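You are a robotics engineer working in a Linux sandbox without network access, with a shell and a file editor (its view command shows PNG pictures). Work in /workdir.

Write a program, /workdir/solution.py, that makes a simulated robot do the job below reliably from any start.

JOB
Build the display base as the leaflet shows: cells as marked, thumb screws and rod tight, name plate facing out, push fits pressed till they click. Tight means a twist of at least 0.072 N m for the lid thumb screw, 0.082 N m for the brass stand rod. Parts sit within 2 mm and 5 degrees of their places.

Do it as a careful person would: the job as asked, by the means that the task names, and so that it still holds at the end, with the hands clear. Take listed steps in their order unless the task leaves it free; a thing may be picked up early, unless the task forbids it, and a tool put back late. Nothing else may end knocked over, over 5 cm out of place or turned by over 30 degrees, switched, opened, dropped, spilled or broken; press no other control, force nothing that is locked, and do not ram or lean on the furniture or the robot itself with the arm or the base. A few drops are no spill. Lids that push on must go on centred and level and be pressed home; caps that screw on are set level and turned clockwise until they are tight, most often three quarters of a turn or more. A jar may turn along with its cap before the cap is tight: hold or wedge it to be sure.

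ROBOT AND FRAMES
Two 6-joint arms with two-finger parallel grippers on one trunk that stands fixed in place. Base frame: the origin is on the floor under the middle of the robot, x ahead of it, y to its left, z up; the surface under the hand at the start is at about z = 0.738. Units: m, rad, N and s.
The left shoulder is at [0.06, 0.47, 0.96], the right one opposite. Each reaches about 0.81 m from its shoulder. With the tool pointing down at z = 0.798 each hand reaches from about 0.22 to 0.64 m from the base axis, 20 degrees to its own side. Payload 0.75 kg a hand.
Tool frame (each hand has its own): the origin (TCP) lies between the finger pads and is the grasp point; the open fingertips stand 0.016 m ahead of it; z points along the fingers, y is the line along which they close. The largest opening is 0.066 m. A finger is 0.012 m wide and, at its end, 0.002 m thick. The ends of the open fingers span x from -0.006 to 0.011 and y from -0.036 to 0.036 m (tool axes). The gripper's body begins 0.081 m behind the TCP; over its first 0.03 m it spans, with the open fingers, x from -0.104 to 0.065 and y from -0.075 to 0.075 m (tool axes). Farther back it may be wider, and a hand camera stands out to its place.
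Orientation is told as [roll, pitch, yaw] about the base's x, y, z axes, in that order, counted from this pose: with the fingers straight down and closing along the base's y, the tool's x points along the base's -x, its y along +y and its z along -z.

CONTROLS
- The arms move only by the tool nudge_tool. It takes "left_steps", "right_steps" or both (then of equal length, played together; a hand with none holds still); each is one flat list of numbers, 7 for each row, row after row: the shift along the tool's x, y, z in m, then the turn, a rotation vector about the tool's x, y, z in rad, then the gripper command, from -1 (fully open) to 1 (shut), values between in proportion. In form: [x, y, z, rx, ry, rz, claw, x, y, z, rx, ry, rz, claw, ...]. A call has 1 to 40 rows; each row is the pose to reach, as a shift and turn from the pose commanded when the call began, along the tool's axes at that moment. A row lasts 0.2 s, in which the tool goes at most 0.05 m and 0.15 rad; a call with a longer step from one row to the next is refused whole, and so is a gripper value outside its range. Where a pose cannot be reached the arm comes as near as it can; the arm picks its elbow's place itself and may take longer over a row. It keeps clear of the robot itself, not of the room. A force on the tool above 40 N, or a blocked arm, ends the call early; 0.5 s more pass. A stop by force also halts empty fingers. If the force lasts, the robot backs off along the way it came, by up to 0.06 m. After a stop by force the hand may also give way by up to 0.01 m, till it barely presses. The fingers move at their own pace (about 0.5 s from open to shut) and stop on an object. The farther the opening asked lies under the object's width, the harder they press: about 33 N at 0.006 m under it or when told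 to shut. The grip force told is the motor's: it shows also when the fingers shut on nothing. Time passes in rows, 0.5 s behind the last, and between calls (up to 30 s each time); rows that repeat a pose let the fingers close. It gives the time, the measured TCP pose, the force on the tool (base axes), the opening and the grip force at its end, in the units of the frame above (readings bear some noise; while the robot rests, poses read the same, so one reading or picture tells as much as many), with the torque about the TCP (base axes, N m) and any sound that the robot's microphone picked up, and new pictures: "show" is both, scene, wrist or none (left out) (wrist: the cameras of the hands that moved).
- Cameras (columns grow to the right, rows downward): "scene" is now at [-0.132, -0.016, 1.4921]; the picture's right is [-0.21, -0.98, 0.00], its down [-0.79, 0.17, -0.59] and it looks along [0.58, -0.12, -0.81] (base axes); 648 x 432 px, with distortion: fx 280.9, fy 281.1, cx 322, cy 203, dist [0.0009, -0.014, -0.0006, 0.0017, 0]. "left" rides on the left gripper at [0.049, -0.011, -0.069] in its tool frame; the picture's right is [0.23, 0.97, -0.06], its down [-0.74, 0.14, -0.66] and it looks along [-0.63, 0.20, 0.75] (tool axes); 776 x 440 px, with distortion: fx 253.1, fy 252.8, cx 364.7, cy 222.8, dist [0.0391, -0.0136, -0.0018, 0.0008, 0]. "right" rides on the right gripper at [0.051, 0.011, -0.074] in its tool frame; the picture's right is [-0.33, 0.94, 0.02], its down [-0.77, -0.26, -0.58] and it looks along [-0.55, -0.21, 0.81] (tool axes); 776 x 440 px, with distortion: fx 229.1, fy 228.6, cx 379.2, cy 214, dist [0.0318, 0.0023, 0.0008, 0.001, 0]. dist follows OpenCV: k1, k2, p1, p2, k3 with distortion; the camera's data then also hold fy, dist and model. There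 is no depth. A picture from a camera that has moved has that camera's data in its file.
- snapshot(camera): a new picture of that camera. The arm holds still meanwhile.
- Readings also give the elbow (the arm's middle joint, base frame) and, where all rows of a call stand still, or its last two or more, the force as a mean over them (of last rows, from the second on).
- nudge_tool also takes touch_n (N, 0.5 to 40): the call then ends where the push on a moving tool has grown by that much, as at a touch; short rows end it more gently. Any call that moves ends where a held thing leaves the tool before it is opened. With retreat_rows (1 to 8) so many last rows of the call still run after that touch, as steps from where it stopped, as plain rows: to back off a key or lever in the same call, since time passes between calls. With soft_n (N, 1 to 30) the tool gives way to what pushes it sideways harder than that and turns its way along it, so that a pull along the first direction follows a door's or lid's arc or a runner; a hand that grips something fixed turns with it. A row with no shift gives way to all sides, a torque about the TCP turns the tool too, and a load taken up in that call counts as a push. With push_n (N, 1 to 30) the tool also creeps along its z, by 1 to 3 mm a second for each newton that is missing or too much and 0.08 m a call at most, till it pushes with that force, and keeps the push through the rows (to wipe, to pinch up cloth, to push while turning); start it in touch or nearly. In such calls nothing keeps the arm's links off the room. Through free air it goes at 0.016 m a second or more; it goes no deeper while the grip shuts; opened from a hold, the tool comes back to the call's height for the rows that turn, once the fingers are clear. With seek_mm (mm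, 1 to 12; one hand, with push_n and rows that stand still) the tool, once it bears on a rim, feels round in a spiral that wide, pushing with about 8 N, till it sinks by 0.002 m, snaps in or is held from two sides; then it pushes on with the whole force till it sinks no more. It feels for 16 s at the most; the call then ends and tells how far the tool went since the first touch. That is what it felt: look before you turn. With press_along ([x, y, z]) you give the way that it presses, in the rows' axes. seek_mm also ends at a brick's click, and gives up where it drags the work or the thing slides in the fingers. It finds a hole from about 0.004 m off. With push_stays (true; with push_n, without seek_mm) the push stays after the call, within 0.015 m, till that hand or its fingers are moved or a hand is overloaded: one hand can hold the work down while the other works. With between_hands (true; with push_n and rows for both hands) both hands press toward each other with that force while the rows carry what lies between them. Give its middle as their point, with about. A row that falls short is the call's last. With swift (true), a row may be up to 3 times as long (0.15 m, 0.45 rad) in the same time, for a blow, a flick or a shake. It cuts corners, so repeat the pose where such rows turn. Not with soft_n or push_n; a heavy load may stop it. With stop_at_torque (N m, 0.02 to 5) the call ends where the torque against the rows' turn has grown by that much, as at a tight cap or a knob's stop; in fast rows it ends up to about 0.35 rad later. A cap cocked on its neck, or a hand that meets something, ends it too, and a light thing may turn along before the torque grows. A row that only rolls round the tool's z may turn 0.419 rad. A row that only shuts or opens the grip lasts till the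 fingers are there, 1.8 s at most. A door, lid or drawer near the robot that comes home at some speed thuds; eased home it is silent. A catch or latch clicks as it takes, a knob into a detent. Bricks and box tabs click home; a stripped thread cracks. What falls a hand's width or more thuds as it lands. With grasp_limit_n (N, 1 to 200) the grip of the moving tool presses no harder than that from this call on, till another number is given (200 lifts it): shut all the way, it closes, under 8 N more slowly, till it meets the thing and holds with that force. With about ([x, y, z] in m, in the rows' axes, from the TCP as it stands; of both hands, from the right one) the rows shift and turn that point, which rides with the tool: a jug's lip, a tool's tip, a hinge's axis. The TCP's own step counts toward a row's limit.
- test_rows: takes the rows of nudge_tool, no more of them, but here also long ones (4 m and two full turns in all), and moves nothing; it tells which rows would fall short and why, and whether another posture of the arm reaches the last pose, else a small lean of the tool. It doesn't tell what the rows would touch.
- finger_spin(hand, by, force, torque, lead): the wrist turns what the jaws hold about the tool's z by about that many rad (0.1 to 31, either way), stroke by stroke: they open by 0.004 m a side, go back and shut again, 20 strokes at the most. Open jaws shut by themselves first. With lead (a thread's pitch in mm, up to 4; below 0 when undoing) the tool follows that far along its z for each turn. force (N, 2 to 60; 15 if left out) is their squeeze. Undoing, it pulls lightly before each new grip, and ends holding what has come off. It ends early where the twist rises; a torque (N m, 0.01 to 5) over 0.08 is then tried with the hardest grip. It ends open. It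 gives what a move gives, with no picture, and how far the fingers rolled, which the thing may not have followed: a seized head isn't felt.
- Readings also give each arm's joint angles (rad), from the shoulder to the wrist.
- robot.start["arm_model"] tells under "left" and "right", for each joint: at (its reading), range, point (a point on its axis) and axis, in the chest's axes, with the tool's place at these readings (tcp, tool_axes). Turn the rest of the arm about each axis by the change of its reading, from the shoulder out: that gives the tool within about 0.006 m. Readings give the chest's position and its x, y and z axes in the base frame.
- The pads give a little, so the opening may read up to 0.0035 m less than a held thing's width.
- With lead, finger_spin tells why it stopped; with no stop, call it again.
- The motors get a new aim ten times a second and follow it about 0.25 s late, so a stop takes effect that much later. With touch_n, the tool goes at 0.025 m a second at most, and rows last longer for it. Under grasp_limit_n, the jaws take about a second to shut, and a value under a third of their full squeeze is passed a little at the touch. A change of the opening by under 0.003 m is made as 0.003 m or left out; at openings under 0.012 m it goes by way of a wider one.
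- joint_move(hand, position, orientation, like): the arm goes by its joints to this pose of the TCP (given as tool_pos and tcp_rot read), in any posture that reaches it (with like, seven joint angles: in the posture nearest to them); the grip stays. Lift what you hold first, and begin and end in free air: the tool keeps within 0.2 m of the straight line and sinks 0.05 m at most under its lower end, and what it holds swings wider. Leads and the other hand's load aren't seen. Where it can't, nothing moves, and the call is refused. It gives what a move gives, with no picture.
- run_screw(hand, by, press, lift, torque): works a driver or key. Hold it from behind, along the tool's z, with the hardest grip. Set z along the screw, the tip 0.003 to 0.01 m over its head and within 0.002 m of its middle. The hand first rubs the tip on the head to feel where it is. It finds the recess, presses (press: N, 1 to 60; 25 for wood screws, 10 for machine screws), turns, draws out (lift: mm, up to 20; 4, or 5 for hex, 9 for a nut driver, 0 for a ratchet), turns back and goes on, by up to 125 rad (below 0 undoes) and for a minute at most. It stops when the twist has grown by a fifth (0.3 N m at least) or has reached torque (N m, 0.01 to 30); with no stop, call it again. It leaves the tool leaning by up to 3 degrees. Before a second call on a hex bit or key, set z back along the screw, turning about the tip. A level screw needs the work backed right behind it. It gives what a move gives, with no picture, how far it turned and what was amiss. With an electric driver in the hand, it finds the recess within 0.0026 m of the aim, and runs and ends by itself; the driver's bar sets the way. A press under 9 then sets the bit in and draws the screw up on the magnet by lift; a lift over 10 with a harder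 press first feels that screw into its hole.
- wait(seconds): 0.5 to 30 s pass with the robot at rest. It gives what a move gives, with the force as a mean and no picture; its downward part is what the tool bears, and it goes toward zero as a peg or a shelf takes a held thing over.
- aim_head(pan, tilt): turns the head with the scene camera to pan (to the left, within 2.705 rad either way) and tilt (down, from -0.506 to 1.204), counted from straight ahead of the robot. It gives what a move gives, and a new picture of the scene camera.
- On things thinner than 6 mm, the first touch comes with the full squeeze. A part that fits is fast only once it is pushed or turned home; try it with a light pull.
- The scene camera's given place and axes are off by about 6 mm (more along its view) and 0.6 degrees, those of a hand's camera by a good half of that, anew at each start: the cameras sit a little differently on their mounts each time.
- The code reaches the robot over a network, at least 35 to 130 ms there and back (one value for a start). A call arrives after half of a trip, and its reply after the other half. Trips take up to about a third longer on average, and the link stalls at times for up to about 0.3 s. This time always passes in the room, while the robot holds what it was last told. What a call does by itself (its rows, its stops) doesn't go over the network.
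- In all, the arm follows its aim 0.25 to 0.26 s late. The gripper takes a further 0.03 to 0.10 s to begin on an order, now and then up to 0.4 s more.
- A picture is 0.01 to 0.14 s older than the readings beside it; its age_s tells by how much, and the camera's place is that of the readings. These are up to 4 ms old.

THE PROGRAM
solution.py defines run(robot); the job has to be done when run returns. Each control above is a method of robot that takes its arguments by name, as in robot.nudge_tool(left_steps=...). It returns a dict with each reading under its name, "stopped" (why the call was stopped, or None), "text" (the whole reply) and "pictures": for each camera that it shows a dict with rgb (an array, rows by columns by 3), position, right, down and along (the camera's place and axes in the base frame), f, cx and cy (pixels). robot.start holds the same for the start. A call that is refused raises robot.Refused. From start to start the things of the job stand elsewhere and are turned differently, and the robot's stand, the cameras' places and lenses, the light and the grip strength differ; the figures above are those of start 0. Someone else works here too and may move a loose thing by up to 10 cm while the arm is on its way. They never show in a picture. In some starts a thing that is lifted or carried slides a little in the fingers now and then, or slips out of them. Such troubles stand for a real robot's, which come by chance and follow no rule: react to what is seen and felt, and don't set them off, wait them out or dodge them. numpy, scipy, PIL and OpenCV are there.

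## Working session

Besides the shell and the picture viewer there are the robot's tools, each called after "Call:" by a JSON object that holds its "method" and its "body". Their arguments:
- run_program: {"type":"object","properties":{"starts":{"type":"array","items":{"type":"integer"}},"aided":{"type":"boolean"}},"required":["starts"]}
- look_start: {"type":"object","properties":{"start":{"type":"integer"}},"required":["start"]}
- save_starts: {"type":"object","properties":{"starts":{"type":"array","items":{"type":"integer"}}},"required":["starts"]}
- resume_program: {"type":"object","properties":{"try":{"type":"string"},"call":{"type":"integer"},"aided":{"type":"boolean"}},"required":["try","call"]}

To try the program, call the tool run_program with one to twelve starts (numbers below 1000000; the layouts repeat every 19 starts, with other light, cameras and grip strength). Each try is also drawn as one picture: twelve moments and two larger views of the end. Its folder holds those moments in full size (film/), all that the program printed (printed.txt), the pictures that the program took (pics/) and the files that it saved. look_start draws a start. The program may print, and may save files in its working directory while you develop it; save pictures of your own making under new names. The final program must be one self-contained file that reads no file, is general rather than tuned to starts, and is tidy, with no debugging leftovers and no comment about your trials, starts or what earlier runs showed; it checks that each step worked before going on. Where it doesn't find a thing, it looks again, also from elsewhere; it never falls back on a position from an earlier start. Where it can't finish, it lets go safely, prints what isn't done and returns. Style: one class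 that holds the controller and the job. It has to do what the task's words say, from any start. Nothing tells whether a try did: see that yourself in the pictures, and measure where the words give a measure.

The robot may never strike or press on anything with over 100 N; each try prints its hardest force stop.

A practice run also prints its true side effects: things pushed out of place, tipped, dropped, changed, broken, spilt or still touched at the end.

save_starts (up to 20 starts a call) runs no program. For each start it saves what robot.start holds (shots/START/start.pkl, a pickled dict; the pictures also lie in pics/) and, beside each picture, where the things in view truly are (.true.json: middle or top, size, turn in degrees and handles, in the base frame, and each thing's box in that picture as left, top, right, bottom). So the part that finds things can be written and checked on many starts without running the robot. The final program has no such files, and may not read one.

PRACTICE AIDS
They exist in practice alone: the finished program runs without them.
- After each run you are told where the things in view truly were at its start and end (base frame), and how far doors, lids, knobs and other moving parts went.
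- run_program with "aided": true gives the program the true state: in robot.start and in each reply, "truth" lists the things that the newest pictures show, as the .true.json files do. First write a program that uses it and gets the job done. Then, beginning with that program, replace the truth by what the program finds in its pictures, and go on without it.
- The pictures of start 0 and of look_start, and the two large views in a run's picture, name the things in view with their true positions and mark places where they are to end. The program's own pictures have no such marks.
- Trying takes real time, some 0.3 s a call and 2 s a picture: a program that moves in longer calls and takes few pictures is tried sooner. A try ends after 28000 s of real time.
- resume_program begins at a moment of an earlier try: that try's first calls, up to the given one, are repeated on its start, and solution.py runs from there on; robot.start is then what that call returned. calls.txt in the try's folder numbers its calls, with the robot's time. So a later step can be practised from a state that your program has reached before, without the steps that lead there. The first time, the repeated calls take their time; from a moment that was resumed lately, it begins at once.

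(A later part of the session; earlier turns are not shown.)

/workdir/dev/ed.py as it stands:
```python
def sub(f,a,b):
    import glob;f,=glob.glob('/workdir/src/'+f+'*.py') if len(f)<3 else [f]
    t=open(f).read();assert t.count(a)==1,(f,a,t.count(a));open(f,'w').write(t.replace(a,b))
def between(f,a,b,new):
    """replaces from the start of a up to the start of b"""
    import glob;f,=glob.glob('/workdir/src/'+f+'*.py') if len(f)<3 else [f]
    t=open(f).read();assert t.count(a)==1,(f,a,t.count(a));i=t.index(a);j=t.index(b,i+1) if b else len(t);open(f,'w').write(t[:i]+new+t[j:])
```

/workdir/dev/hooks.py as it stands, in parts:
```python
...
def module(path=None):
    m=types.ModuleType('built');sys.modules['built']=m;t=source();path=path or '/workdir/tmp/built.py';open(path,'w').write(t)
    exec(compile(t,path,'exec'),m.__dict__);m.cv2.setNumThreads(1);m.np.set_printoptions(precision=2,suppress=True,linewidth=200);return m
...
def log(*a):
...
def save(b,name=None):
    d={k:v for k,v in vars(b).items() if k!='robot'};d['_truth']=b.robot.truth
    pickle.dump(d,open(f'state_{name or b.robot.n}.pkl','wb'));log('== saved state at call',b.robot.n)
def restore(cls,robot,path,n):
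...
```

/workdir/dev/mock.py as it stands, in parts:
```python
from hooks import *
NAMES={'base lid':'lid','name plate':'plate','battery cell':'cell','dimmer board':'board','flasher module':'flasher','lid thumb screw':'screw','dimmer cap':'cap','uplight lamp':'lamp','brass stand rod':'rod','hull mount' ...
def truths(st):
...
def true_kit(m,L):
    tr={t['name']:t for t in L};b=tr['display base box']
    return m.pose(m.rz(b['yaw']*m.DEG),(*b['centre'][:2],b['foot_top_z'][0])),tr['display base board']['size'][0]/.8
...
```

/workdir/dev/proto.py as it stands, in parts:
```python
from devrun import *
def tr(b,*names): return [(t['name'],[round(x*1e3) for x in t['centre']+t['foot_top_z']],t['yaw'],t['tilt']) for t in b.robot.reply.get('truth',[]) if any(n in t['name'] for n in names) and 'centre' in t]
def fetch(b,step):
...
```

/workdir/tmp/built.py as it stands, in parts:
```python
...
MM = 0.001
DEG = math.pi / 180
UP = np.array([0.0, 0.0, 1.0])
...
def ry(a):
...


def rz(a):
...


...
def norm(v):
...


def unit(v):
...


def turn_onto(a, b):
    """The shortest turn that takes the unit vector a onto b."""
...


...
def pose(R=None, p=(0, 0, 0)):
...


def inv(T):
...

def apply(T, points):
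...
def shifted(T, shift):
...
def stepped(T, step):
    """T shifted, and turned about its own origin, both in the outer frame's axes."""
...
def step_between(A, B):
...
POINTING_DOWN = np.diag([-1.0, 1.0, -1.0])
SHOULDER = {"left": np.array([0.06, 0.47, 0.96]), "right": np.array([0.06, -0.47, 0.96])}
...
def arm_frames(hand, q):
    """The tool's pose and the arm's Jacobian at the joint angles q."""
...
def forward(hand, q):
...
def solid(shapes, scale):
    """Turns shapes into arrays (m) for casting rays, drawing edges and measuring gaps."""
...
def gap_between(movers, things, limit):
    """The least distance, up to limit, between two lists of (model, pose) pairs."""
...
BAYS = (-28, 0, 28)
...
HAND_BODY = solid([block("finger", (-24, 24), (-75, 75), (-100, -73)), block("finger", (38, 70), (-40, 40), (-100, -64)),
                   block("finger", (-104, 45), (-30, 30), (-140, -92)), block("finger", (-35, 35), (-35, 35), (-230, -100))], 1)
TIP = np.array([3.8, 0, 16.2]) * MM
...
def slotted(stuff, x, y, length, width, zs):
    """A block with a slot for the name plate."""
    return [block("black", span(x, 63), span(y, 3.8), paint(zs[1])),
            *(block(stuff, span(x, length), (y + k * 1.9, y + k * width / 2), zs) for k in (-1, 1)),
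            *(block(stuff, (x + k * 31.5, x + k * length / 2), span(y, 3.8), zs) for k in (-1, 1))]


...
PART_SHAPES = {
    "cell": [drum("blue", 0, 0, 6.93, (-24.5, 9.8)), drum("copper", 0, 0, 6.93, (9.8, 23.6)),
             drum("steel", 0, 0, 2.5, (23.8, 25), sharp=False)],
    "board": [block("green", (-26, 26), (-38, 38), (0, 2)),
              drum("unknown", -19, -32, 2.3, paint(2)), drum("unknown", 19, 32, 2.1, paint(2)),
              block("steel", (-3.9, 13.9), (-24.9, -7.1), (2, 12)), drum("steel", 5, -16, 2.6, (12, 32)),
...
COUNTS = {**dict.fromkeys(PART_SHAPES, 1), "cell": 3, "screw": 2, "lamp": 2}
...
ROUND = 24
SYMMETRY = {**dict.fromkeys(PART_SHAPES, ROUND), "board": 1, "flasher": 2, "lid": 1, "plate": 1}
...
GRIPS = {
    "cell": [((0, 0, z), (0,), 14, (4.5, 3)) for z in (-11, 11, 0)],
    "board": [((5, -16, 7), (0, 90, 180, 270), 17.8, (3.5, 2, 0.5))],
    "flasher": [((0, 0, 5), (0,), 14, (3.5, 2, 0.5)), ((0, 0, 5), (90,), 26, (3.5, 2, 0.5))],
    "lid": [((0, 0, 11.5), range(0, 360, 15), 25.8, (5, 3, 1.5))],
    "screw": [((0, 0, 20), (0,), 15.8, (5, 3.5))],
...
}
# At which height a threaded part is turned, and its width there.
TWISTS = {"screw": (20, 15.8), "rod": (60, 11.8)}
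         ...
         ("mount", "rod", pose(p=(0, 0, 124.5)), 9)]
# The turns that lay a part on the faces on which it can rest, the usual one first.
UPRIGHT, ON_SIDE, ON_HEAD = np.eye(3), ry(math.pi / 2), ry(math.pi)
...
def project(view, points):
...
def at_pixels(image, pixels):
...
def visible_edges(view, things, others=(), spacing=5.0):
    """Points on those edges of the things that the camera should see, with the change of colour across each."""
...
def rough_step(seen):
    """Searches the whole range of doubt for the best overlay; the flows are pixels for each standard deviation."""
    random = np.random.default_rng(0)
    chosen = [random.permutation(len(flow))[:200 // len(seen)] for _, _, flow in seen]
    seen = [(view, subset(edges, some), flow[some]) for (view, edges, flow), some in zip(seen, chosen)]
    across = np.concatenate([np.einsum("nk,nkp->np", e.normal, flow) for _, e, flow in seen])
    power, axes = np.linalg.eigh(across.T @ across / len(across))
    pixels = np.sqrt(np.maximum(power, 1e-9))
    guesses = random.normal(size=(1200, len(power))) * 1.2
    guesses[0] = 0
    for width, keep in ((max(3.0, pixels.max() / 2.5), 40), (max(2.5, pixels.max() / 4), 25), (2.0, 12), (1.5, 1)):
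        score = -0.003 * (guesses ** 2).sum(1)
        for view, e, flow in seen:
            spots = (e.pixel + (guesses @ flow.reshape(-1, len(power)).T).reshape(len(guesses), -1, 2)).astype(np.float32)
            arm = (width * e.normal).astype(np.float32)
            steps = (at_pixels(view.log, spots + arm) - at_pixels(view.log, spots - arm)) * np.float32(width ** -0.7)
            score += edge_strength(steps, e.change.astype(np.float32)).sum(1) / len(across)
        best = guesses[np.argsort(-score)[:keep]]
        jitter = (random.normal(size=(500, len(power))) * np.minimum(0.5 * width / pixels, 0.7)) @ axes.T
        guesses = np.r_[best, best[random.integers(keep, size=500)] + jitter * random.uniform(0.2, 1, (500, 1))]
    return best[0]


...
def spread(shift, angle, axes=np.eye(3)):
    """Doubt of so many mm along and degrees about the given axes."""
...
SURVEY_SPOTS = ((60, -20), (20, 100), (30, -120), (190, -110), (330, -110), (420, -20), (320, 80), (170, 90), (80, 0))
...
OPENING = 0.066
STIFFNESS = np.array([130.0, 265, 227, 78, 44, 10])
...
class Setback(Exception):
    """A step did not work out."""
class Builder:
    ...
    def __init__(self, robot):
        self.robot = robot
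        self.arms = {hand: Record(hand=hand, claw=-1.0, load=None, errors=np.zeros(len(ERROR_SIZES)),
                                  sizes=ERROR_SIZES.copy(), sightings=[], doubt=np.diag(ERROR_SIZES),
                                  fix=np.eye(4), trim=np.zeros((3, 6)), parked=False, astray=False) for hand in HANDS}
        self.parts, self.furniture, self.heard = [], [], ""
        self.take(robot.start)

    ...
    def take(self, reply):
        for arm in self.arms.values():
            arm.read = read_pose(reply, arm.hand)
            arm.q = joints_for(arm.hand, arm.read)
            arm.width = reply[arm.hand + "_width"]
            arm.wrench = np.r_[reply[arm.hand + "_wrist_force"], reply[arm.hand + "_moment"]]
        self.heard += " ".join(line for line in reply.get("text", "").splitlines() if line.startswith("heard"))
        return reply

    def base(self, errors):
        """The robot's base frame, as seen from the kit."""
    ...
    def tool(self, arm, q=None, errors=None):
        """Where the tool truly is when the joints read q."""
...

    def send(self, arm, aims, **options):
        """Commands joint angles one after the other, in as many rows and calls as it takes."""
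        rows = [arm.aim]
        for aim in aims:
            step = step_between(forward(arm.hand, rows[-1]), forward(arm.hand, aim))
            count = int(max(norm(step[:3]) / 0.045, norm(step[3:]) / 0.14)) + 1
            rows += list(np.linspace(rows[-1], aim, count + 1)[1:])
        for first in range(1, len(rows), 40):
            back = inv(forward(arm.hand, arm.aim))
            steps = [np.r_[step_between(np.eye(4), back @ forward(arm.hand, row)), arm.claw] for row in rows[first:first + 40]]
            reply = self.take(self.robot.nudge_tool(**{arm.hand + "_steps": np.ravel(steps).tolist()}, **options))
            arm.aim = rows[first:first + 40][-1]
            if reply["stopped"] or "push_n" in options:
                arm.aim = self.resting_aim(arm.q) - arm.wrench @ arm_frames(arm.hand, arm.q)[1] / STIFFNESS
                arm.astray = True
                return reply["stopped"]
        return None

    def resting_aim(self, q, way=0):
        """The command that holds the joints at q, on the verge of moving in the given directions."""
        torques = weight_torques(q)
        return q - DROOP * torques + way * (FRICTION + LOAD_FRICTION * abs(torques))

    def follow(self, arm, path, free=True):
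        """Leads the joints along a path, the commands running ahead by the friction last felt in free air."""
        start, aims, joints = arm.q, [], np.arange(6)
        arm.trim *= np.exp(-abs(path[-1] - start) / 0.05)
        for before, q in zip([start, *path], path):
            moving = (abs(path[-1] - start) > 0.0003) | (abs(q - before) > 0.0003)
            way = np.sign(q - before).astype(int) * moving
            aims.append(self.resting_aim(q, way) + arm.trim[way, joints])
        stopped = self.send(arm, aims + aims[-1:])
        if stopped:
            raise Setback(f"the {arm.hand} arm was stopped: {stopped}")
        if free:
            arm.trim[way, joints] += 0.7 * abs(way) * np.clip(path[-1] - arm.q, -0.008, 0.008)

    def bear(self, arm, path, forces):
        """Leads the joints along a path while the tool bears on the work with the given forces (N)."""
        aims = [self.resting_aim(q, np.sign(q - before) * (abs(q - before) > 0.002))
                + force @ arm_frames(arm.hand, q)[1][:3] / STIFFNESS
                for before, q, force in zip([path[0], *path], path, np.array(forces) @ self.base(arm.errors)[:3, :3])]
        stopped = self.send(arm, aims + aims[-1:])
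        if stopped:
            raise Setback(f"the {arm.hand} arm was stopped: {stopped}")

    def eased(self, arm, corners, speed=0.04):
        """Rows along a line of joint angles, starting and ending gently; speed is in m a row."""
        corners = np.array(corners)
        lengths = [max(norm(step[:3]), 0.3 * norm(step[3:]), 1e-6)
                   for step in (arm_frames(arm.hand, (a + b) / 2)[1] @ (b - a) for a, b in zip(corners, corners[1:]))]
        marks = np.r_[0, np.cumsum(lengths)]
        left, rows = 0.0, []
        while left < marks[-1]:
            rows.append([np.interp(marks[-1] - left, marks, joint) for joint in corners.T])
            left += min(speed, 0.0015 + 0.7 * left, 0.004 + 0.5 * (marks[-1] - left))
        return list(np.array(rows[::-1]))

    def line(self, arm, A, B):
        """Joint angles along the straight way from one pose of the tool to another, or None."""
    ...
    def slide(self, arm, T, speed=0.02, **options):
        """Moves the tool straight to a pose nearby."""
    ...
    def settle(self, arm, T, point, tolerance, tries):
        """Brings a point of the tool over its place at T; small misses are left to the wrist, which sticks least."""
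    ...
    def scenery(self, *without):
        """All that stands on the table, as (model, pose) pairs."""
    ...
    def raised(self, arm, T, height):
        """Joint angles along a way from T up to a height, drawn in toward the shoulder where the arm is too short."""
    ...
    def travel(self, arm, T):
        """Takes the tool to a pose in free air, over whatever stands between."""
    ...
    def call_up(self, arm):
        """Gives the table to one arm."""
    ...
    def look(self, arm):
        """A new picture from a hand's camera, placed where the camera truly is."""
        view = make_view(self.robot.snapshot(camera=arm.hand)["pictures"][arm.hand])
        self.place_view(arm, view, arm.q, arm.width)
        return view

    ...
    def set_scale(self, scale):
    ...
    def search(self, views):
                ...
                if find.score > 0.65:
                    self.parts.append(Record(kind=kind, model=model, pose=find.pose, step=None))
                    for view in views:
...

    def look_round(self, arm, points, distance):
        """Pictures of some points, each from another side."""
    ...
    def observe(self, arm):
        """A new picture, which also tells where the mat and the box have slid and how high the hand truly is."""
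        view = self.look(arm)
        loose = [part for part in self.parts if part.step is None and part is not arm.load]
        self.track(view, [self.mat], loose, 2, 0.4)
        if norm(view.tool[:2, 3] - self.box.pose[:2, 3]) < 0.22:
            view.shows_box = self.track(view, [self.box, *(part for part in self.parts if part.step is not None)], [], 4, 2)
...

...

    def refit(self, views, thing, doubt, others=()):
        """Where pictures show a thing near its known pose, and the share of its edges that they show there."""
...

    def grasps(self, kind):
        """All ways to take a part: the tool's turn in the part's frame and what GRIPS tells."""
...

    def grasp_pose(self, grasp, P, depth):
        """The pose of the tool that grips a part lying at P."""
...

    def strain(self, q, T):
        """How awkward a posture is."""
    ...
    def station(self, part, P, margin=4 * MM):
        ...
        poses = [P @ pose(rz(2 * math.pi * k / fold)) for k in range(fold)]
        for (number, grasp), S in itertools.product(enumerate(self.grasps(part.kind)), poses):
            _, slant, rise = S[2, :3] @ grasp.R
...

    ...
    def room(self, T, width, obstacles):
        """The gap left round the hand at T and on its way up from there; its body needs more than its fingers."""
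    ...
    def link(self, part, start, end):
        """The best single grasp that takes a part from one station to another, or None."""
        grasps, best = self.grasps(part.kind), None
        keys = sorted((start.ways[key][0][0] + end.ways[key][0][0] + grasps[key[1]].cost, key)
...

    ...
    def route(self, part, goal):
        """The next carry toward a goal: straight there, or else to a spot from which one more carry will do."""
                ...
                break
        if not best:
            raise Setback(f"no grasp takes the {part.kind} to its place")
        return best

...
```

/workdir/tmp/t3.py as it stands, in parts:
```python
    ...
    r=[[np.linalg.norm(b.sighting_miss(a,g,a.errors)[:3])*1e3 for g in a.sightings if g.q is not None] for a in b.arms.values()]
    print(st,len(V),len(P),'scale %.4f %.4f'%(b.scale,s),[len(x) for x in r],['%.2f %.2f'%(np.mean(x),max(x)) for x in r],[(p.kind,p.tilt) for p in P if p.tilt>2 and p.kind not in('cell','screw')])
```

```bash
cd /workdir && cp -r src tmp/src_022 && cat > /tmp/e.py <<'E'
from ed import *
between('c_','# At which height a threaded','# The turns that lay','''# Where the fingertips press a part home, in the same form.
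PRESSES = {
    "cell": [((-6.9, 0, 0), (0,), 4, (0,))],
    "board": [((5, -16, 32), range(0, 360, 30), 0, (0,))],
    "flasher": [((0, 0, 10.6), range(0, 180, 30), 0, (0,))],
    "lid": [((0, 0, 17.9), range(0, 360, 30), 12, (0,))],
    "lamp": [((0, 0, 18), (0,), 10, (0,))],
    "cap": [((0, 0, 15.2), (0,), 4, (0,))],
    "plate": [((0, 0, 24), (60, 90, 120, 240, 270, 300), 20, (0,))],
    "mount": [((0, 0, 19), (0,), 12, (0,))],
}
# At which heights a threaded part can be turned, its width there and the most turns that it may take.
THREADS = {"screw": ((20.5,), 15.8, 9), "rod": ((108, 85, 62), 11.8, 12)}
# How a part goes in: how far above its place it first touches, below which height it has found its way,
# how far it leans to feel for that (degrees) and how hard it is pressed while it is still held (N).
FITS = {kind: Record(rim=rim * MM, inside=inside * MM, lean=lean * DEG, force=force) for kind, rim, inside, lean, force in (
    ("cell", 8.7, 6.5, 0, 8), ("board", 6, 3.5, 0, 31), ("flasher", 5.5, 2, 0, 31), ("lid", 16.5, 2, 0, 8),
    ("screw", 12.3, 9, 12, 0), ("lamp", 7.7, 5.3, 0, 14), ("cap", 10, 7, 0, 14), ("plate", 7.7, 5.3, 0, 31),
    ("rod", 24, 14, 6, 0), ("mount", 8.8, 6.3, 0, 14))}
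# The leaflet's steps: the part, what it goes on and its place there.
STEPS = [Record(kind=kind, support=support, place=place) for kind, support, place in (
    *(("cell", "box", pose(ry(math.pi / 2), (-42, y, 19))) for y in BAYS),
    ("board", "box", pose(p=(41, 0, 14))),
    ("flasher", "board", pose(p=(-3, 18, 3.3))),
    ("lid", "box", pose(p=(0, 0, 29))),
    *(("screw", "lid", pose(p=(x, 0, -7.5))) for x in (82, -82)),
    *(("lamp", "lid", pose(p=(x, 32, 5))) for x in (-52, 52)),
    ("cap", "board", pose(p=(5, -16, 22))),
    ("plate", "lid", pose(p=(-37, -40, 5))),
    ("rod", "lid", pose(p=(0, 0, -6.7))),
    ("mount", "rod", pose(p=(0, 0, 124.5))))]
''')
sub('m_','''        self.heard += " ".join(line for line in reply.get("text", "").splitlines() if line.startswith("heard"))
        return reply
''','''        return self.listen(reply)

    def listen(self, reply):
        """Keeps count of the push fits that have clicked home and not come off again."""
        sounds = " ".join(line for line in reply.get("text", "").splitlines() if line.startswith("heard"))
        self.clicks += sounds.count("snap") + sounds.count("click") - sounds.count("pop")
        return reply
''')
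sub('m_','self.parts, self.furniture, self.heard = [], [], ""','self.parts, self.furniture, self.clicks = [], [], 0')
between('m_','    def send(','    def resting_aim','''    def send(self, arm, aims, swift=False):
        """Commands joint angles one after the other, in as many rows and calls as it takes."""
        rows = [arm.aim]
        for aim in aims:
            step = step_between(forward(arm.hand, rows[-1]), forward(arm.hand, aim))
            count = int(max(norm(step[:3]) / 0.045, norm(step[3:]) / (0.42 if swift else 0.14))) + 1
            rows += list(np.linspace(rows[-1], aim, count + 1)[1:])
        for first in range(1, len(rows), 40):
            back = inv(forward(arm.hand, arm.aim))
            steps = [np.r_[step_between(np.eye(4), back @ forward(arm.hand, row)), arm.claw] for row in rows[first:first + 40]]
            reply = self.take(self.robot.nudge_tool(**{arm.hand + "_steps": np.ravel(steps).tolist()}, swift=swift))
            arm.aim = rows[first:first + 40][-1]
            if reply["stopped"]:
                arm.aim = self.resting_aim(arm.q) - arm.wrench @ arm_frames(arm.hand, arm.q)[1] / STIFFNESS
                arm.astray = True
                raise Setback(f"the {arm.hand} arm was stopped: {reply['stopped']}")

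''')
sub('m_','def follow(self, arm, path, free=True):','def follow(self, arm, path, free=True, swift=False):')
sub('m_','''        stopped = self.send(arm, aims + aims[-1:])
        if stopped:
            raise Setback(f"the {arm.hand} arm was stopped: {stopped}")
        if free:''','''        self.send(arm, aims + aims[-1:], swift)
        if free:''')
between('m_','    def bear(','    def eased','''    def bear(self, arm, path, forces, point=TIP, swift=False):
        """Leads the joints along a path while a point of the tool bears on the work with the given forces (N)."""
        if any(q is None for q in path):
            raise Setback(f"the {arm.hand} arm can't reach that far")
        aims = []
        for before, q, force in zip([path[0], *path], path, np.array(forces) @ self.base(arm.errors)[:3, :3]):
            T, jacobian = arm_frames(arm.hand, q + arm.errors[6:12])
            torques = np.r_[force, np.cross(T[:3, :3] @ point, force)] @ jacobian
            aims.append(self.resting_aim(q, np.sign(q - before) * (abs(q - before) > 0.002)) + torques / STIFFNESS)
        self.send(arm, aims + aims[-1:], swift)

    def press(self, arm, forces):
        """Leans straight down on what the hand touches, with one force after the other (N)."""
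        self.bear(arm, [arm.q] * len(forces), -np.outer(forces, UP))

''')
sub('n_','self.robot.snapshot(camera=arm.hand)["pictures"]','self.listen(self.robot.snapshot(camera=arm.hand))["pictures"]')
between('n_','        loose = [part for part in self.parts if part.step is None and part is not arm.load]','        if norm(view.tool','''        self.track(view, [self.mat], [self.box, *self.parts], 2, 0.4)
''')
between('n_','    def refit(',None,'''    def refit(self, views, thing, doubt, pivot=None):
        """Where pictures show a thing near its known pose, and the share of its edges that they show there."""
        result = self.match(views, [thing], apply(thing.pose, thing.model.middle if pivot is None else pivot), doubt)
        return result.move @ thing.pose, result.share

''')
sub('n_','pose=find.pose, step=None)','pose=find.pose, step=None, fast=False)')
between('o_','    def grasps(','    def grasp_pose','''    def grasps(self, grips):
        """All ways to take a part by some of GRIPS, each with the tool's turn in the part's frame."""
        return [Record(R=rz(angle * DEG) @ ry(pitch * DEG) @ POINTING_DOWN, point=np.array(point) * self.scale * MM,
                       width=width * self.scale * MM, depths=np.array(depths) * MM, cost=0.1 * rank)
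                for rank, (point, angles, width, depths) in enumerate(grips)
                for angle in angles for pitch in np.arange(-135, 136, 7.5)]

''')
sub('o_','enumerate(self.grasps(part.kind))','enumerate(self.grasps(GRIPS[part.kind]))')
sub('o_','self.grasps(part.kind), None','self.grasps(GRIPS[part.kind]), None')
E
PYTHONPATH=dev python /tmp/e.py
cat > src/p_handle.py <<'E'
    # ------------------------------------------------------------ picking up and putting down

    def open_to(self, arm, width):
        """Sets the opening that the fingers take with the next move."""
        arm.claw = float(np.clip(1 - 2 * width / OPENING, -1, 1))

    def grip(self, arm, width):
        self.open_to(arm, width)
        self.send(arm, [arm.aim] * 2)

    def lift(self, arm, height):
        """Draws the hand up, as straight as the arm allows."""
        T = self.tool(arm)
        path = self.raised(arm, T, T[2, 3] + height) or [arm.q - (0, 2 * height, 0, 0, 0, 0)]
        self.follow(arm, self.eased(arm, [arm.q, *path], 0.02), free=False)

    def recognise(self, views, part, doubt):
        """Updates a loose part's pose from pictures taken close to it."""
        T, share = self.refit(views, part, doubt)
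        if share < 0.55:
            raise Setback(f"the {part.kind} is not where it was")
        part.pose = T

    def pick(self, part, plan):
        arm, grasp = self.call_up(plan.arm), plan.grasp
        part.pose = plan.start
        self.open_to(arm, grasp.width + 0.025)
        self.travel(arm, shifted(self.grasp_pose(grasp, part.pose, plan.depth), 0.045 * UP))
        views = [self.observe(arm)]
        self.recognise(views, part, spread((4, 4, 0.7), (2, 2, 8)))
        T = self.grasp_pose(grasp, part.pose, plan.depth)
        if self.room(shifted(T, MM * UP), plan.opening, self.scenery(part)) < -1.5 * MM:
            raise Setback(f"the {part.kind} has shifted")
        self.open_to(arm, plan.opening)
        self.settle(arm, shifted(T, 0.018 * UP), TIP, MM, 3)
        self.settle(arm, T, TIP, 0.8 * MM, 2)
        self.recognise([self.look(arm), *views], part, spread((2, 2, 0.7), (2, 2, 4)))
        self.grip(arm, 0)
        if abs(arm.width - grasp.width + MM) > 2.5 * MM or arm.width < 0.5 * MM:
            raise Setback(f"the fingers missed the {part.kind}")
        held = inv(self.tool(arm)) @ part.pose
        squared = turn_onto(held[:3, :3] @ grasp.R[:, 1], np.array([0, 1.0, 0])) @ held[:3, :3]
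        part.in_hand = pose(squared, apply(held, grasp.point) * (1, 0, 1)) @ pose(p=-grasp.point)
        arm.load, part.plan, part.origin = part, plan, part.pose
        self.lift(arm, 0.045)
        self.check_hold(arm, self.look(arm), 1.5)

    def check_hold(self, arm, view, play=0.6):
        """Sees how the load sits in the fingers; it slides up or down and turns between the pads more easily than else."""
        part = arm.load
        if arm.width < max(part.plan.grasp.width - 6 * MM, 0.5 * MM):
            raise Setback(f"the {part.kind} has slipped")
        part.pose = view.tool @ part.in_hand
        doubt = np.c_[spread((play, 0.4, play / 2), (1.5, 5, 1.5), view.tool), np.r_[2 * MM * UP, 0, 0, 0]]
        T, share = self.refit([view], part, doubt, part.plan.grasp.point)
        if share < 0.7:
            wide = self.refit([view], part, spread((4, 0.4, 4), (2, 15, 2), view.tool), part.plan.grasp.point)
            T, share = wide if wide[1] > share + 0.08 else (T, share)
        if share < 0.4:
            raise Setback(f"the {part.kind} has shifted in the fingers")
        before, after = (project(view, apply(P, part.model.frame)) for P in (part.pose, T))
        if norm(after - before)[at_pixels(view.valid, before)].mean() > 0.4:
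            part.pose, part.in_hand = T, inv(view.tool) @ T

    def release(self, arm):
        part = arm.load
        self.grip(arm, part.plan.release)
        part.pose, arm.load = self.tool(arm) @ part.in_hand, None
        self.lift(arm, 0.035)

    def put_down(self, arm, P):
        """Sets the load down in the pose P."""
        part = arm.load
        self.travel(arm, shifted(P, 0.04 * UP) @ inv(part.in_hand))
        self.check_hold(arm, self.observe(arm))
        self.settle(arm, shifted(P, 0.025 * UP) @ inv(part.in_hand), TIP, MM, 2)
        self.slide(arm, shifted(P, -1.5 * MM * UP) @ inv(part.in_hand), 0.005, free=False)
        self.press(arm, [1, 0])
        self.release(arm)

E
cat > src/q_seat.py <<'E'
    # ------------------------------------------------------------ fitting parts

    def goal(self, step):
        """The pose in which a step's part has to end."""
        support = next(thing for thing in (self.box, *self.parts) if thing.kind == step.support)
        return support.pose @ pose(step.place, step.place[:3, 3] * self.scale * MM)

    def over(self, part, height, aside=(0, 0, 0), lean=(0, 0, 0)):
        """The pose of the tool that holds a part so high over its place, shifted aside and leaning."""
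        P = self.goal(part.plan.step) @ part.plan.twin
        return stepped(P, np.r_[height * UP + aside, lean]) @ inv(part.in_hand)

    def height(self, arm):
        """How high the load is over its place."""
        part = arm.load
        return (self.tool(arm) @ part.in_hand - self.goal(part.plan.step))[2, 3]

    def lower(self, arm, height, aside):
        """Feels the way down from a height in short steps, till the load rests on something."""
        while height > -2 * MM:
            self.slide(arm, self.over(arm.load, height - 4.5 * MM, aside), 0.002, free=False)
            if self.height(arm) > height - 2 * MM:
                return
            height = self.height(arm)

    def wiggle(self, arm, force):
        """Rubs the load round under a light push, so that it drops into a seat nearby."""
        part, count = arm.load, np.arange(1, 31)
        size, twist = force * count / count[-1], 0.003 * (SYMMETRY[part.kind] < ROUND)
        path = [self.joints(arm, self.over(part, self.height(arm), lean=angle * UP)) for angle in twist * size * np.sin(0.45 * count)]
        forces = np.c_[size * np.cos(1.05 * count), size * np.sin(1.05 * count), 0 * count] - 4 * UP
        self.bear(arm, path + path[:1], [*forces, -4 * UP], part.in_hand[:3, 3])

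    def feel_for_hole(self, arm, aside):
        """Draws the leaning load's lower edge over its hole till it catches, then stands it up."""
        part = arm.load
        fit, tip, obstacles = FITS[part.kind], part.in_hand[:3, 3], self.scenery() + self.furniture

        def leaning(way, along, height, share=1.0):
            return self.over(part, fit.rim + height * MM, aside + along * MM * way, share * fit.lean * np.cross(UP, way))

        def awkwardness(way):
            T = leaning(way, -4, 3)
            q = self.joints(arm, T)
            return math.inf if q is None else self.strain(q, T) - self.room(leaning(way, 0, -5), arm.width, obstacles) / MM

        way = min((side * unit(self.tool(arm)[:3, 1] * (1, 1, 0)) for side in (1, -1)), key=awkwardness)
        self.settle(arm, leaning(way, -4, 3), tip, 0.7 * MM, 3)
        self.slide(arm, leaning(way, -4, -1), 0.002, free=False)
        ramp = np.linspace(0, 1, 8)
        self.bear(arm, [self.joints(arm, leaning(way, 5 * k - 4, 0)) for k in ramp], np.outer(2.5 * ramp, way) - 3 * UP, tip)
        self.bear(arm, [self.joints(arm, leaning(way, 0, -3, 1 - k)) for k in (*ramp, 1, 1)],
                  np.outer([2] * 8 + [1, 0], way) - 3 * UP, tip)

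    def press_home(self, arm, most):
        """Presses harder and harder, up to a force (N), till there is a click."""
        clicks, last = self.clicks, 4
        for force in (*(force for force in (14, 23, 31) if force < most), most):
            self.press(arm, np.linspace(last, force, 4)[1:])
            last = force
            if self.clicks > clicks:
                break
        self.press(arm, [last / 2, 3, 1])

    def insert(self, arm):
        """Brings the load into its seat and lets go."""
        part, clicks = arm.load, self.clicks
        fit, tip = FITS[part.kind], part.in_hand[:3, 3]
        self.travel(arm, self.over(part, fit.rim + 0.03))
        self.check_hold(arm, self.observe(arm))
        self.settle(arm, self.over(part, fit.rim + 6 * MM), tip, 2 * MM, 2)
        ahead = np.cross(UP, self.tool(arm)[:3, 1])
        for aside in np.outer((0, 1.5, -1.5, 3, -3), ahead * MM):
            self.check_hold(arm, self.observe(arm))
            if self.room(self.over(part, fit.inside - 2 * MM), arm.width, self.scenery()) < -1.5 * MM:
                raise Setback(f"the {part.kind} sits badly in the fingers")
            if fit.lean:
                self.feel_for_hole(arm, aside)
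                if fit.inside - 2 * MM < self.height(arm) < fit.rim - 2 * MM:
                    self.lower(arm, self.height(arm), aside)
            else:
                self.settle(arm, self.over(part, fit.rim + 3 * MM, aside), tip, 0.4 * MM, 3)
                self.lower(arm, fit.rim, aside)
            for force in (2.5, 4):
                if self.clicks <= clicks and fit.inside < self.height(arm) < fit.rim + (-2 if fit.lean else 3) * MM:
                    self.wiggle(arm, force)
            if fit.force and self.clicks <= clicks and self.height(arm) < fit.inside + 4 * MM:
                self.press_home(arm, fit.force)
            else:
                self.press(arm, [1])
            self.check_hold(arm, self.observe(arm))
            if self.clicks > clicks or self.height(arm) < fit.inside:
                return self.release(arm)
            self.lift(arm, max(fit.rim - self.height(arm), 0) + 6 * MM)
        raise Setback(f"the {part.kind} does not find its seat")

    def inspect(self, arm, part, step):
        """Looks whether a part that has been let go is in its seat, and takes it as placed if so."""
        self.grip(arm, 0.05)
        view, goal, fit = self.observe(arm), self.goal(step), FITS[part.kind]
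        twins = [goal @ pose(rz(2 * math.pi * k / SYMMETRY[part.kind])) for k in range(SYMMETRY[part.kind])]
        goal = min(twins, key=lambda twin: norm(step_between(twin, part.pose)))
        part.pose = shifted(goal, fit.inside / 3 * UP)
        part.pose, share = self.refit([view], part, spread((0.6, 0.6, 1 + fit.inside / MM / 3), (2, 2, 1)), np.zeros(3))
        miss = step_between(goal, part.pose)
        if share < 0.5 or norm(miss[:2]) > 2.5 * MM or miss[2] > fit.inside + MM:
            raise Setback(f"the {part.kind} does not sit in its place")

    def poke(self, part):
        """Presses a part home with the fingertips."""
        options, obstacles = [], self.scenery(part) + self.furniture
        fold = SYMMETRY[part.kind] if part.kind != "cell" else 1
        for grasp, k, arm in itertools.product(self.grasps(PRESSES[part.kind]), range(fold), self.arms.values()):
            hold = self.grasp_pose(grasp, pose(rz(2 * math.pi * k / fold)), 0)
            T = part.pose @ hold
            q = self.joints(arm, shifted(T, 0.03 * UP)) if T[2, 2] < -0.6 else None
            if q is not None and q[2] > 0.55:
                corner = np.array([np.clip(-25 * T[2, 0], -4.5, 4.5), 0, 0]) * MM
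                cost = 3 * self.strain(q, T) + 0.1 * norm(q - arm.q) + 0.5 * arm.parked
                options.append((cost, len(options), arm, hold @ pose(p=-corner), grasp.width))
        for _, _, arm, hold, width in sorted(options):
            if self.room(part.pose @ hold, width, obstacles) > 0:
                break
        else:
            raise Setback(f"no hand can press the {part.kind}")
        self.open_to(self.call_up(arm), 0.04)
        self.travel(arm, shifted(part.pose @ hold, 0.025 * UP))
        self.observe(arm)
        self.open_to(arm, width)
        self.settle(arm, shifted(part.pose @ hold, 6 * MM * UP), TIP, 0.7 * MM, 3)
        self.slide(arm, shifted(part.pose @ hold, -2 * MM * UP), 0.003, free=False)
        self.press_home(arm, 35)
        self.lift(arm, 0.03)
        return arm

E
cat > src/r_screw.py <<'E'
    # ------------------------------------------------------------ screwing

    def swing(self, part):
        """The arm that turns an upright part farthest in one hold, and the tool's poses about its axis, clockwise."""
        heights, width, _ = THREADS[part.kind]
        obstacles, best = self.scenery(part) + self.furniture, (3, None, None)
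        axis = pose(p=self.goal(part.step)[:3, 3])
        for tilt, height, arm in itertools.product((0, -12, -22, 22, -30, 30, -36, -42, 42, -50), heights, self.arms.values()):
            hold = pose(ry(tilt * DEG) @ POINTING_DOWN, height * part.model.unit * UP) @ pose(p=4.5 * MM * UP - TIP)
            if best[0] > 60 or gap_between([(HAND_BODY, hold)], [(part.model, pose(p=7 * MM * UP))], 0.01) < 8 * MM:
                continue
            poses = [pose(rz(-yaw * DEG)) @ hold for yaw in range(0, 360, 5)]
            joints = [self.joints(arm, axis @ T) for T in poses]
            free = [q is not None and q[2] > 0.55 and q[4] > 0.4 and abs(q[5]) < 2.95
                    and self.line(arm, axis @ T, shifted(axis @ T, 0.03 * UP))
                    and self.room(shifted(axis @ T, 2 * MM * UP), (width + 14) * MM, obstacles) > 1.5 * MM
                    for q, T in zip(joints, poses)]
            arc = []
            for k in range(-len(poses), len(poses)):
                smooth = free[k] and arc and abs(joints[k] - joints[k - 1]).max() < 0.25
                arc = [*arc, poses[k]] if smooth else [poses[k]] if free[k] else []
                if len(arc) * (1 - abs(tilt) / 150) > best[0]:
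                    best = (len(arc) * (1 - abs(tilt) / 150), arm, arc)
        if not best[1]:
            raise Setback(f"no hand can turn the {part.kind}")
        return best[1:]

    def tighten(self, part):
        """Turns a threaded part, stroke by stroke, till it is down and the hardest grip slips on it."""
        _, width, most = THREADS[part.kind]
        arm, arc = self.swing(part)
        upright = arc[0][2, 2] < -0.999
        speed, stroke = 0.09 if upright else 0.04, (len(arc) - 1) * 5 / 360

        def holds():
            return pose(p=self.goal(part.step)[:3, 3]) @ arc

        self.open_to(self.call_up(arm), (width + 22) * MM)
        self.travel(arm, holds()[0] @ pose(p=-0.025 * UP))
        self.observe(arm)
        heights, slipped = [], 0
        while slipped < 2:
            if len(heights) * stroke > most:
                raise Setback(f"the {part.kind} does not get tight")
            self.open_to(arm, (width + 14) * MM)
            self.settle(arm, holds()[0], TIP, 1.2 * MM, 2)
            part.pose, share = self.refit([self.observe(arm)], part, spread((0.3, 0.3, 2), (0.7, 0.7, 0)), np.zeros(3))
            heights.append((part.pose - self.goal(part.step))[2, 3])
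            path = [q for q in (self.joints(arm, T) for T in holds()) if q is not None]
            self.grip(arm, 0)
            if abs(arm.width - width * part.model.unit + MM) > 2.5 * MM:
                raise Setback(f"the fingers missed the {part.kind}")
            rows = [path[0]] + self.eased(arm, path, speed)[:-4]
            self.bear(arm, rows, [-6 * UP] * len(rows), swift=upright)
            twist = arm.wrench[3:] @ arm.read[:3, 2] / arm.read[2, 2]
            down = np.mean(heights[-2:]) < 1.5 * MM
            slipped = slipped + 1 if down and twist > 0.13 else 0
            self.note(heights[-1] / MM, share, twist, (arm.aim - arm.q)[5] * 1e3)
            self.press(arm, [2, 0])
            self.open_to(arm, (width + 14) * MM)
            back = self.eased(arm, [arm.q, *path[-4::-1]], speed) if slipped < 2 else []
            self.follow(arm, [arm.q] * 3 + back, swift=upright)
        self.slide(arm, self.tool(arm) @ pose(p=-0.025 * UP), free=False)

E
cat > src/s_job.py <<'E'
    # ------------------------------------------------------------ the job

    def loose(self, kind):
        return [part for part in self.parts if part.kind == kind and not part.step]

    def nearest_arm(self, point):
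        return min(self.arms.values(), key=lambda arm: norm(apply(self.kit, point) - SHOULDER[arm.hand]) + 0.04 * arm.parked)

    def seek(self, kind, point=None):
        """Looks for a missing part: round the point where it was last, then all over the table."""
        rounds = [[np.array([side * x, y, 0]) * MM for x, y in SURVEY_SPOTS] for side in (1, -1)]
        if point is not None:
            rounds = [[point * (1, 1, 0)] * 3, *sorted(rounds, key=lambda points: norm(np.mean(points, 0) - point))]
        for points in rounds:
            if sum(part.kind == kind for part in self.parts) < COUNTS[kind]:
                self.search(self.look_round(self.nearest_arm(np.mean(points, 0)), points, 0.22))

    def fetch(self, step):
        """Takes up a part for a step in a grasp that suits its place; on the way it may be put down and taken anew."""
        for _ in range(4):
            if not self.loose(step.kind):
                self.seek(step.kind)
            plans = [(plan.cost, number, plan, part) for number, part in enumerate(self.loose(step.kind))
                     if (plan := self.route(part, self.goal(step)))]
            if not plans:
                raise Setback(f"no {step.kind} is found that a hand can take")
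            _, _, plan, self.in_work = min(plans)
            plan.step, plan.twin = step, inv(self.goal(step)) @ plan.end
            self.pick(self.in_work, plan)
            if plan.final:
                return plan.arm
            self.put_down(plan.arm, plan.end)
        raise Setback(f"no grasp takes the {step.kind} to its place")

    def place(self, step):
        """Puts a part in its seat, unless one is there, and sees to it that a push fit has clicked."""
        part = next((part for part in self.parts if part.step is step), None)
        if not part:
            arm = self.fetch(step)
            part = arm.load
            self.insert(arm)
            if self.clicks <= sum(other.fast for other in self.parts if other.kind in PUSH_FITS):
                self.inspect(arm, part, step)
            part.step = step
        if part.kind in PUSH_FITS:
            wanted = 1 + sum(other.fast for other in self.parts if other.kind in PUSH_FITS)
            for _ in range(2):
                if self.clicks < wanted:
                    self.poke(part)
            if self.clicks < wanted:
                raise Setback(f"the {part.kind} does not click")
        if part.kind not in THREADS:
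            part.pose, part.fast = self.goal(step), True
E
cat > /tmp/e.py <<'E'
from ed import *
sub('c_','# At which heights a threaded','PUSH_FITS = set(PRESSES) - {"lid"}\n# At which heights a threaded')
sub('o_','''        if not best:
            raise Setback(f"no grasp takes the {part.kind} to its place")
        return best''','''        return best''')
E
PYTHONPATH=dev python /tmp/e.py
cat > dev/devrun.py <<'E'
from hooks import *
m=module(os.path.abspath('built.py'));globals().update({k:v for k,v in vars(m).items() if k[0]!='_'})
U=np.array([1e3,1e3,1e3,57.3,57.3,57.3]);np.set_printoptions(precision=1)
sys.path.insert(0,'/workdir');from mont import mont
CROPS=[];T0=time.time()
def slim(views): return [Record(**{**{k:x for k,x in vars(v).items() if k not in('grid','depth','stuff','marks')},'rgb':v.rgb.round().astype(np.uint8),'log':None,'arm':v.arm.hand}) for v in views]
def crop(v,c,half,things=(),others=(),size=300,gamma=1,label=''):
    u=project(v,c);h=half*v.f[0]/apply(inv(v.pose),c)[2];k=size/(2*h);R=-np.eye(2)
    A=np.c_[k*R,size/2-k*R@u]
    im=cv2.warpAffine(v.rgb[...,::-1].astype(np.float32),A,(size,size),flags=cv2.INTER_CUBIC)
    im=(255*(im.clip(0,255)/255)**gamma).astype(np.uint8)
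    for th,col in zip((things,others),((0,255,0),(255,255,0))):
      if th:
        for p in visible_edges(v,th,others if th is things else things,max(1.2,8/k)).pixel@A[:,:2].T+A[:,2]: cv2.circle(im,tuple(int(round(x*8)) for x in p),4,col,-1,cv2.LINE_AA,3)
    cv2.putText(im,label,(3,13),0,.45,(0,255,255),1)
    return im
def dump(im,name):
    os.makedirs('crops',exist_ok=True);cv2.imwrite(f'crops/{len(CROPS):03d}_{name}.jpg',im);CROPS.append(name)
NAME={'lid':'base lid','plate':'name plate','cell':'battery cell','board':'dimmer board','flasher':'flasher module','screw':'lid thumb screw','cap':'dimmer cap','lamp':'uplight lamp','rod':'brass stand rod','mount':'hull mount'}
class Dev(Builder):
    def L(s,*a): log(f'[{s.robot.n}]',*[round(float(x),2) if isinstance(x,float) else x for x in a])
    def note(s,*a): s.L('NOTE',*a,s.tr(s.in_work))
    def tr(s,part):
        T=[t for t in getattr(s.robot,'seen',[]) if 'centre' in t];box=[t for t in T if t['name']=='display base box'];T=[t for t in T if t['name']==NAME[part.kind]]
        if not(T and box): return ''
        box=box[0];t=min(T,key=lambda t:norm(np.array(t['centre'])-apply(s.kit@part.pose,part.model.middle)));K=pose(rz(box['yaw']*DEG),(*box['centre'][:2],box['foot_top_z'][0]))
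        return f"TRUE {apply(inv(K),t['centre'])*1e3} yaw {t['yaw']} tilt {t['tilt']} box {box['centre'][:2]} {box['yaw']}"
    def st(s,n,arm):
        p=arm.load
        if p and p.plan.final: s.L('>>',n,step_between(s.goal(p.plan.step)@p.plan.twin,s.tool(arm)@p.in_hand)*U,'w %.1f'%(arm.width*1e3),'F',arm.wrench[:3],'clicks',s.clicks)
        else: s.L('>>',n,apply(s.tool(arm),TIP)*1e3,'w %.1f'%(arm.width*1e3),'F',arm.wrench[:3],'clicks',s.clicks)
    def follow(s,arm,path,**kw):
        try: super().follow(arm,path,**kw)
        finally: s.L('follow',arm.hand[0],len(path),'to',s.tool(arm)[:3,3]*1e3,'miss',step_between(s.tool(arm,path[-1]),s.tool(arm))*U,'F',arm.wrench[:3])
    def bear(s,arm,path,forces,*a,**kw):
        try: super().bear(arm,path,forces,*a,**kw)
        finally: s.st(sys._getframe(1).f_code.co_name+' %.0f'%-np.array(forces)[-1][2],arm)
    def lower(s,arm,*a): s.st('above',arm);super().lower(arm,*a);s.st('lowered',arm)
    def grip(s,arm,w): super().grip(arm,w);s.L('grip %.1f -> %.1f'%(w*1e3,arm.width*1e3),s.robot.last[arm.hand+'_grip_force'])
    def pick(s,part,plan):
        s.L('PICK',part.kind,plan.arm.hand,'cost',float(plan.cost),plan.final,plan.grasp.point*1e3,float(plan.depth*1e3),'tilt',[round(math.asin(s.grasp_pose(plan.grasp,S,0)[2,0])/DEG) for S in (plan.start,plan.end)],'at',part.pose[:3,3]*1e3);super().pick(part,plan)
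    def insert(s,arm): save(s);super().insert(arm)
    def inspect(s,arm,part,step):
        try: super().inspect(arm,part,step)
        finally: s.L('INSPECT',step_between(s.goal(step),part.pose)[:3]*1e3,'tilt %.1f'%(math.acos(min(1,s.goal(step)[:3,2]@part.pose[:3,2]))/DEG),s.tr(part))
    def poke(s,part): s.L('POKE',part.kind);return super().poke(part)
    def swing(s,part):
        save(s);a,arc=super().swing(part);s.L('SWING',a.hand,len(arc)*5,'tilt',round(math.asin(arc[0][2,0])/DEG),'z',round(arc[0][2,3]*1e3));return a,arc
    def place(s,step):
        s.L('=====',[x is step for x in STEPS].index(True),step.kind,'t %.0f'%(time.time()-T0),'sim %.0f'%s.robot.last['clock']);save(s);super().place(step)
    def search(s,views):
        n=len(s.parts);pickle.dump(slim(views),open(f'views_{s.robot.n}.pkl','wb'));save(s,f's{s.robot.n}');super().search(views);s.L('SEARCH',len(views),[(p.kind,*(apply(p.pose,p.model.middle)*1e3).round().astype(int).tolist()) for p in s.parts[n:]])
    def look(s,arm):
        v=super().look(arm);os.makedirs('v',exist_ok=True);cv2.imwrite(f'v/{s.robot.n:04d}.jpg',v.rgb[...,::-1].round().astype(np.uint8),[1,97,cv2.IMWRITE_JPEG_SAMPLING_FACTOR,cv2.IMWRITE_JPEG_SAMPLING_FACTOR_444])
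        pickle.dump(dict(view={**vars(v),'rgb':None,'log':None,'valid':np.packbits(v.valid),'arm':arm.hand,'cover':None},scale=s.scale,things=[(t.kind,v.tool@t.in_hand if t is arm.load else t.pose,t is arm.load,bool(getattr(t,'step',0))) for t in (s.mat,s.box,*s.parts)]),open(f'v/{s.robot.n:04d}.pkl','wb'));return v
    def calibrate(s,arm,view):
        A=s.tool(arm);g=super().calibrate(arm,view);s.L('calib',g,step_between(A,s.tool(arm))*U,'scale %.4f'%s.scale);return g
    def refit(s,views,thing,*a):
        T,share=super().refit(views,thing,*a);M=pose(p=thing.model.middle);d=step_between(thing.pose@M,T@M);held=thing is views[0].arm.load
        if held: R=views[0].tool[:3,:3].T;d=np.r_[R@d[:3],R@d[3:]]
        s.L('held' if held else 'fit',thing.kind,'%.2f'%share,s._res.count,d*U,'crop',len(CROPS))
        dump(crop(views[0],(T@M)[:3,3],max(.028,.6*norm(thing.model.high-thing.model.low)),[(thing.model,T)],s.scenery(thing),340,.8,f'{len(CROPS)} [{s.robot.n}] {thing.kind} {share:.2f}'),thing.kind)
        return T,share
    def track(s,view,group,*a):
        P=group[0].pose;A=view.tool;ok=super().track(view,group,*a);r=s._res;s.L('observe',group[0].kind,'%.2f'%r.share,r.count,(step_between(P,group[0].pose)*U)[[0,1,5]],(step_between(A,view.tool)*U)[2:5]);return ok
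    def match(s,*a): s._res=super().match(*a);return s._res
    def listen(s,reply):
        x=[l for l in reply.get('text','').splitlines() if l[:5] not in ('left_','left ','right','chest','clock','head ') and 'pic' not in l.lower()]
        if x and hasattr(s,'kit'): s.L('TEXT',' | '.join(x)[:300])
        return super().listen(reply)
def resume(robot,run,n):
    b=restore(Dev,robot,f'/workdir/runs/{run}/state_{n}.pkl',n)
    bp,mp=b.box.pose,b.mat.pose;b.set_scale(b.scale);b.box.pose,b.mat.pose=bp,mp
    same=lambda old:old and min((x for x in STEPS if x.kind==old.kind),key=lambda x:norm(x.place[:2,3]-old.place[:2,3]))
    for p in b.parts:
        p.model=solid(PART_SHAPES[p.kind],b.scale)
        if hasattr(p,'fast'): p.step=same(p.step)
        if hasattr(p,'plan'): p.plan.step=same(p.plan.step)
    return b
E
python - <<'E'
import re
t=open('/workdir/dev/hooks.py').read()
t=t.replace("        if t:\n","        if t:\n            s.seen=t if isinstance(t,list) else t['things']\n").replace("log('== saved state at call',b.robot.n)","log('saved',b.robot.n)")
open('/workdir/dev/hooks.py','w').write(t)
E
cat > dev/lg.sh <<'E'
#!/bin/bash
# lg.sh RUN [from-call] [to-call] [exclude-regex] [width]
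awk -v a=${2:-0} -v b=${3:-99999} '{if(match($1,/^\[[0-9]+\]/))n=substr($1,2)+0; if(n>=a&&n<=b)print}' /workdir/runs/$1/log.txt | grep -v "${4:-follow\|observe\|calib\|saved}" | sed 's/  */ /g;s/\[ /[/g;s/ \]/]/g;s/\. / /g;s/\.\]/]/g;s/-0\([] ]\)/0\1/g' | cut -c1-${5:-190}
E
cat > solution.py <<'E'
import sys; sys.path.insert(0,'/workdir/dev')
from devrun import *
def run(robot):
    b=resume(robot,'022_start0',275);b.clicks=3
    for p in b.parts:
        p.fast=p.step is not None
        if p.fast: p.step=min((x for x in STEPS if x.kind==p.kind),key=lambda x:norm(b.goal(x)[:3,3]-p.pose[:3,3]))
    for x in STEPS:
        for p in b.parts:
            if p.step is x: p.pose=b.goal(x)
    try:
      for step in STEPS[7:]:
        b.place(step)
        if step.kind in THREADS: p=b.in_work;b.tighten(p);p.pose=b.goal(step)
      b.observe(b.arms['right']);b.note()
    except Exception: log(traceback.format_exc())
    save(b);print('calls',b.robot.n,'time',time.time()-T0,b.robot.wall)
E
cd tmp && python -c "
import sys;sys.path.insert(0,'/workdir/dev')
from devrun import *"; df -h /workdir | tail -1
```

```text
/dev/vda        252G  3.0G   79G   4% /
```

Call:
{"method": "resume_program", "body": {"try": "022_start0", "call": 275, "aided": true}}

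```text
start 0: the program ran to its end; ended at 653 s after 2 calls; force stops 0; side effects: none; picture: runs/023_start0/film.png
truly, at the start (base frame, m): base lid middle [0.566, -0.283, 0.755], turned 95.0 degrees; name plate middle [0.368, -0.329, 0.758], turned 82.0 degrees; battery cell middle [0.412, 0.286, 0.753], turned 133.0 degrees; battery cell middle [0.491, 0.169, 0.753], turned -112.0 degrees; battery cell middle [0.453, 0.076, 0.754], turned -96.0 degrees; dimmer board middle [0.397, 0.209, 0.77], turned 6.0 degrees; flasher module middle [0.321, 0.22, 0.752], turned -106.0 degrees; lid thumb screw middle [0.426, -0.347, 0.754], turned 75.0 degrees; lid thumb screw middle [0.388, -0.277, 0.754], turned 176.0 degrees; dimmer cap middle [0.36, -0.229, 0.754], turned 39.0 degrees; uplight lamp middle [0.389, -0.205, 0.757], turned 86.0 degrees; uplight lamp middle [0.344, 0.143, 0.757], turned -126.0 degrees; brass stand rod middle [0.516, 0.249, 0.814], turned 124.0 degrees; hull mount middle [0.584, 0.249, 0.76], turned -144.0 degrees; display base box middle [0.488, -0.09, 0.763], turned -86.0 degrees; display base board middle [0.469, -0.091, 0.755], turned -86.0 degrees
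truly, at the end (base frame, m): base lid middle [0.484, -0.092, 0.784], turned -90.0 degrees; name plate middle [0.368, -0.329, 0.758], turned 82.0 degrees; battery cell middle [0.412, 0.286, 0.753], turned 133.0 degrees; battery cell middle [0.491, 0.169, 0.754], turned -112.0 degrees; dimmer board middle [0.484, -0.132, 0.776], turned -89.0 degrees; lid thumb screw middle [0.387, -0.289, 0.754], turned 176.0 degrees; dimmer cap middle [0.36, -0.229, 0.754], turned 39.0 degrees; uplight lamp middle [0.389, -0.205, 0.757], turned 86.0 degrees; uplight lamp middle [0.344, 0.143, 0.757], turned -126.0 degrees; brass stand rod middle [0.516, 0.249, 0.814], turned 124.0 degrees; hull mount middle [0.584, 0.249, 0.76], turned -144.0 degrees; display base board middle [0.469, -0.091, 0.755], turned -86.0 degrees; display base box middle [0.484, -0.092, 0.763], turned -90.0 degrees; yellow duster middle [0.462, -0.672, 0.757], its own corners [[0.536, -0.603, 0.739], [0.559, -0.713, 0.739], [0.443, -0.632, 0.778], [0.399, -0.566, 0.739]], 23% lying open
calls 277 time 528.8573791980743 6.819406270980835
```

```bash
cd /workdir && bash dev/lg.sh 023_start0
```

```text
[275] ===== 7 screw t 518 sim 644
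[275] PICK screw right cost 2.74 False [0 0 19.5] 5.0 tilt [0, 0] at [168.8 -107.7 7.5]
[277] TEXT taken
[277] fit screw 0.95 60 [11.2 -1.1 -0.5 0 -0.3 -0.2] crop 0
Traceback (most recent call last):
 File "solution.py", line 13, in run
 b.place(step)
 ~~~~~~~^^^^^^
 File "/workdir/dev/devrun.py", line 50, in place
 s.L('=====',[x is step for x in STEPS].index(True),step.kind,'t %.0f'%(time.time()-T0),'sim %.0f'%s.robot.last['clock']);save(s);super().place(step)
 ~~~~~~~~~~~~~^^^^^^
 File "/workdir/runs/023_start0/built.py", line 1723, in place
 arm = self.fetch(step)
 File "/workdir/runs/023_start0/built.py", line 1713, in fetch
 self.pick(self.in_work, plan)
 ~~~~~~~~~^^^^^^^^^^^^^^^^^^^^
 File "/workdir/dev/devrun.py", line 41, in pick
 s.L('PICK',part.kind,plan.arm.hand,'cost',float(plan.cost),plan.final,plan.grasp.point*1e3,float(plan.depth*1e3),'tilt',[round(math.asin(s.grasp_pose(plan.grasp,S,0)[2,0])/DEG) for S in (pl
 ~~~~~~~~~~~~^^^^^^^^^^^
 File "/workdir/runs/023_start0/built.py", line 1438, in pick
 raise Setback(f"the {part.kind} has shifted")
built.Setback: the screw has shifted
```

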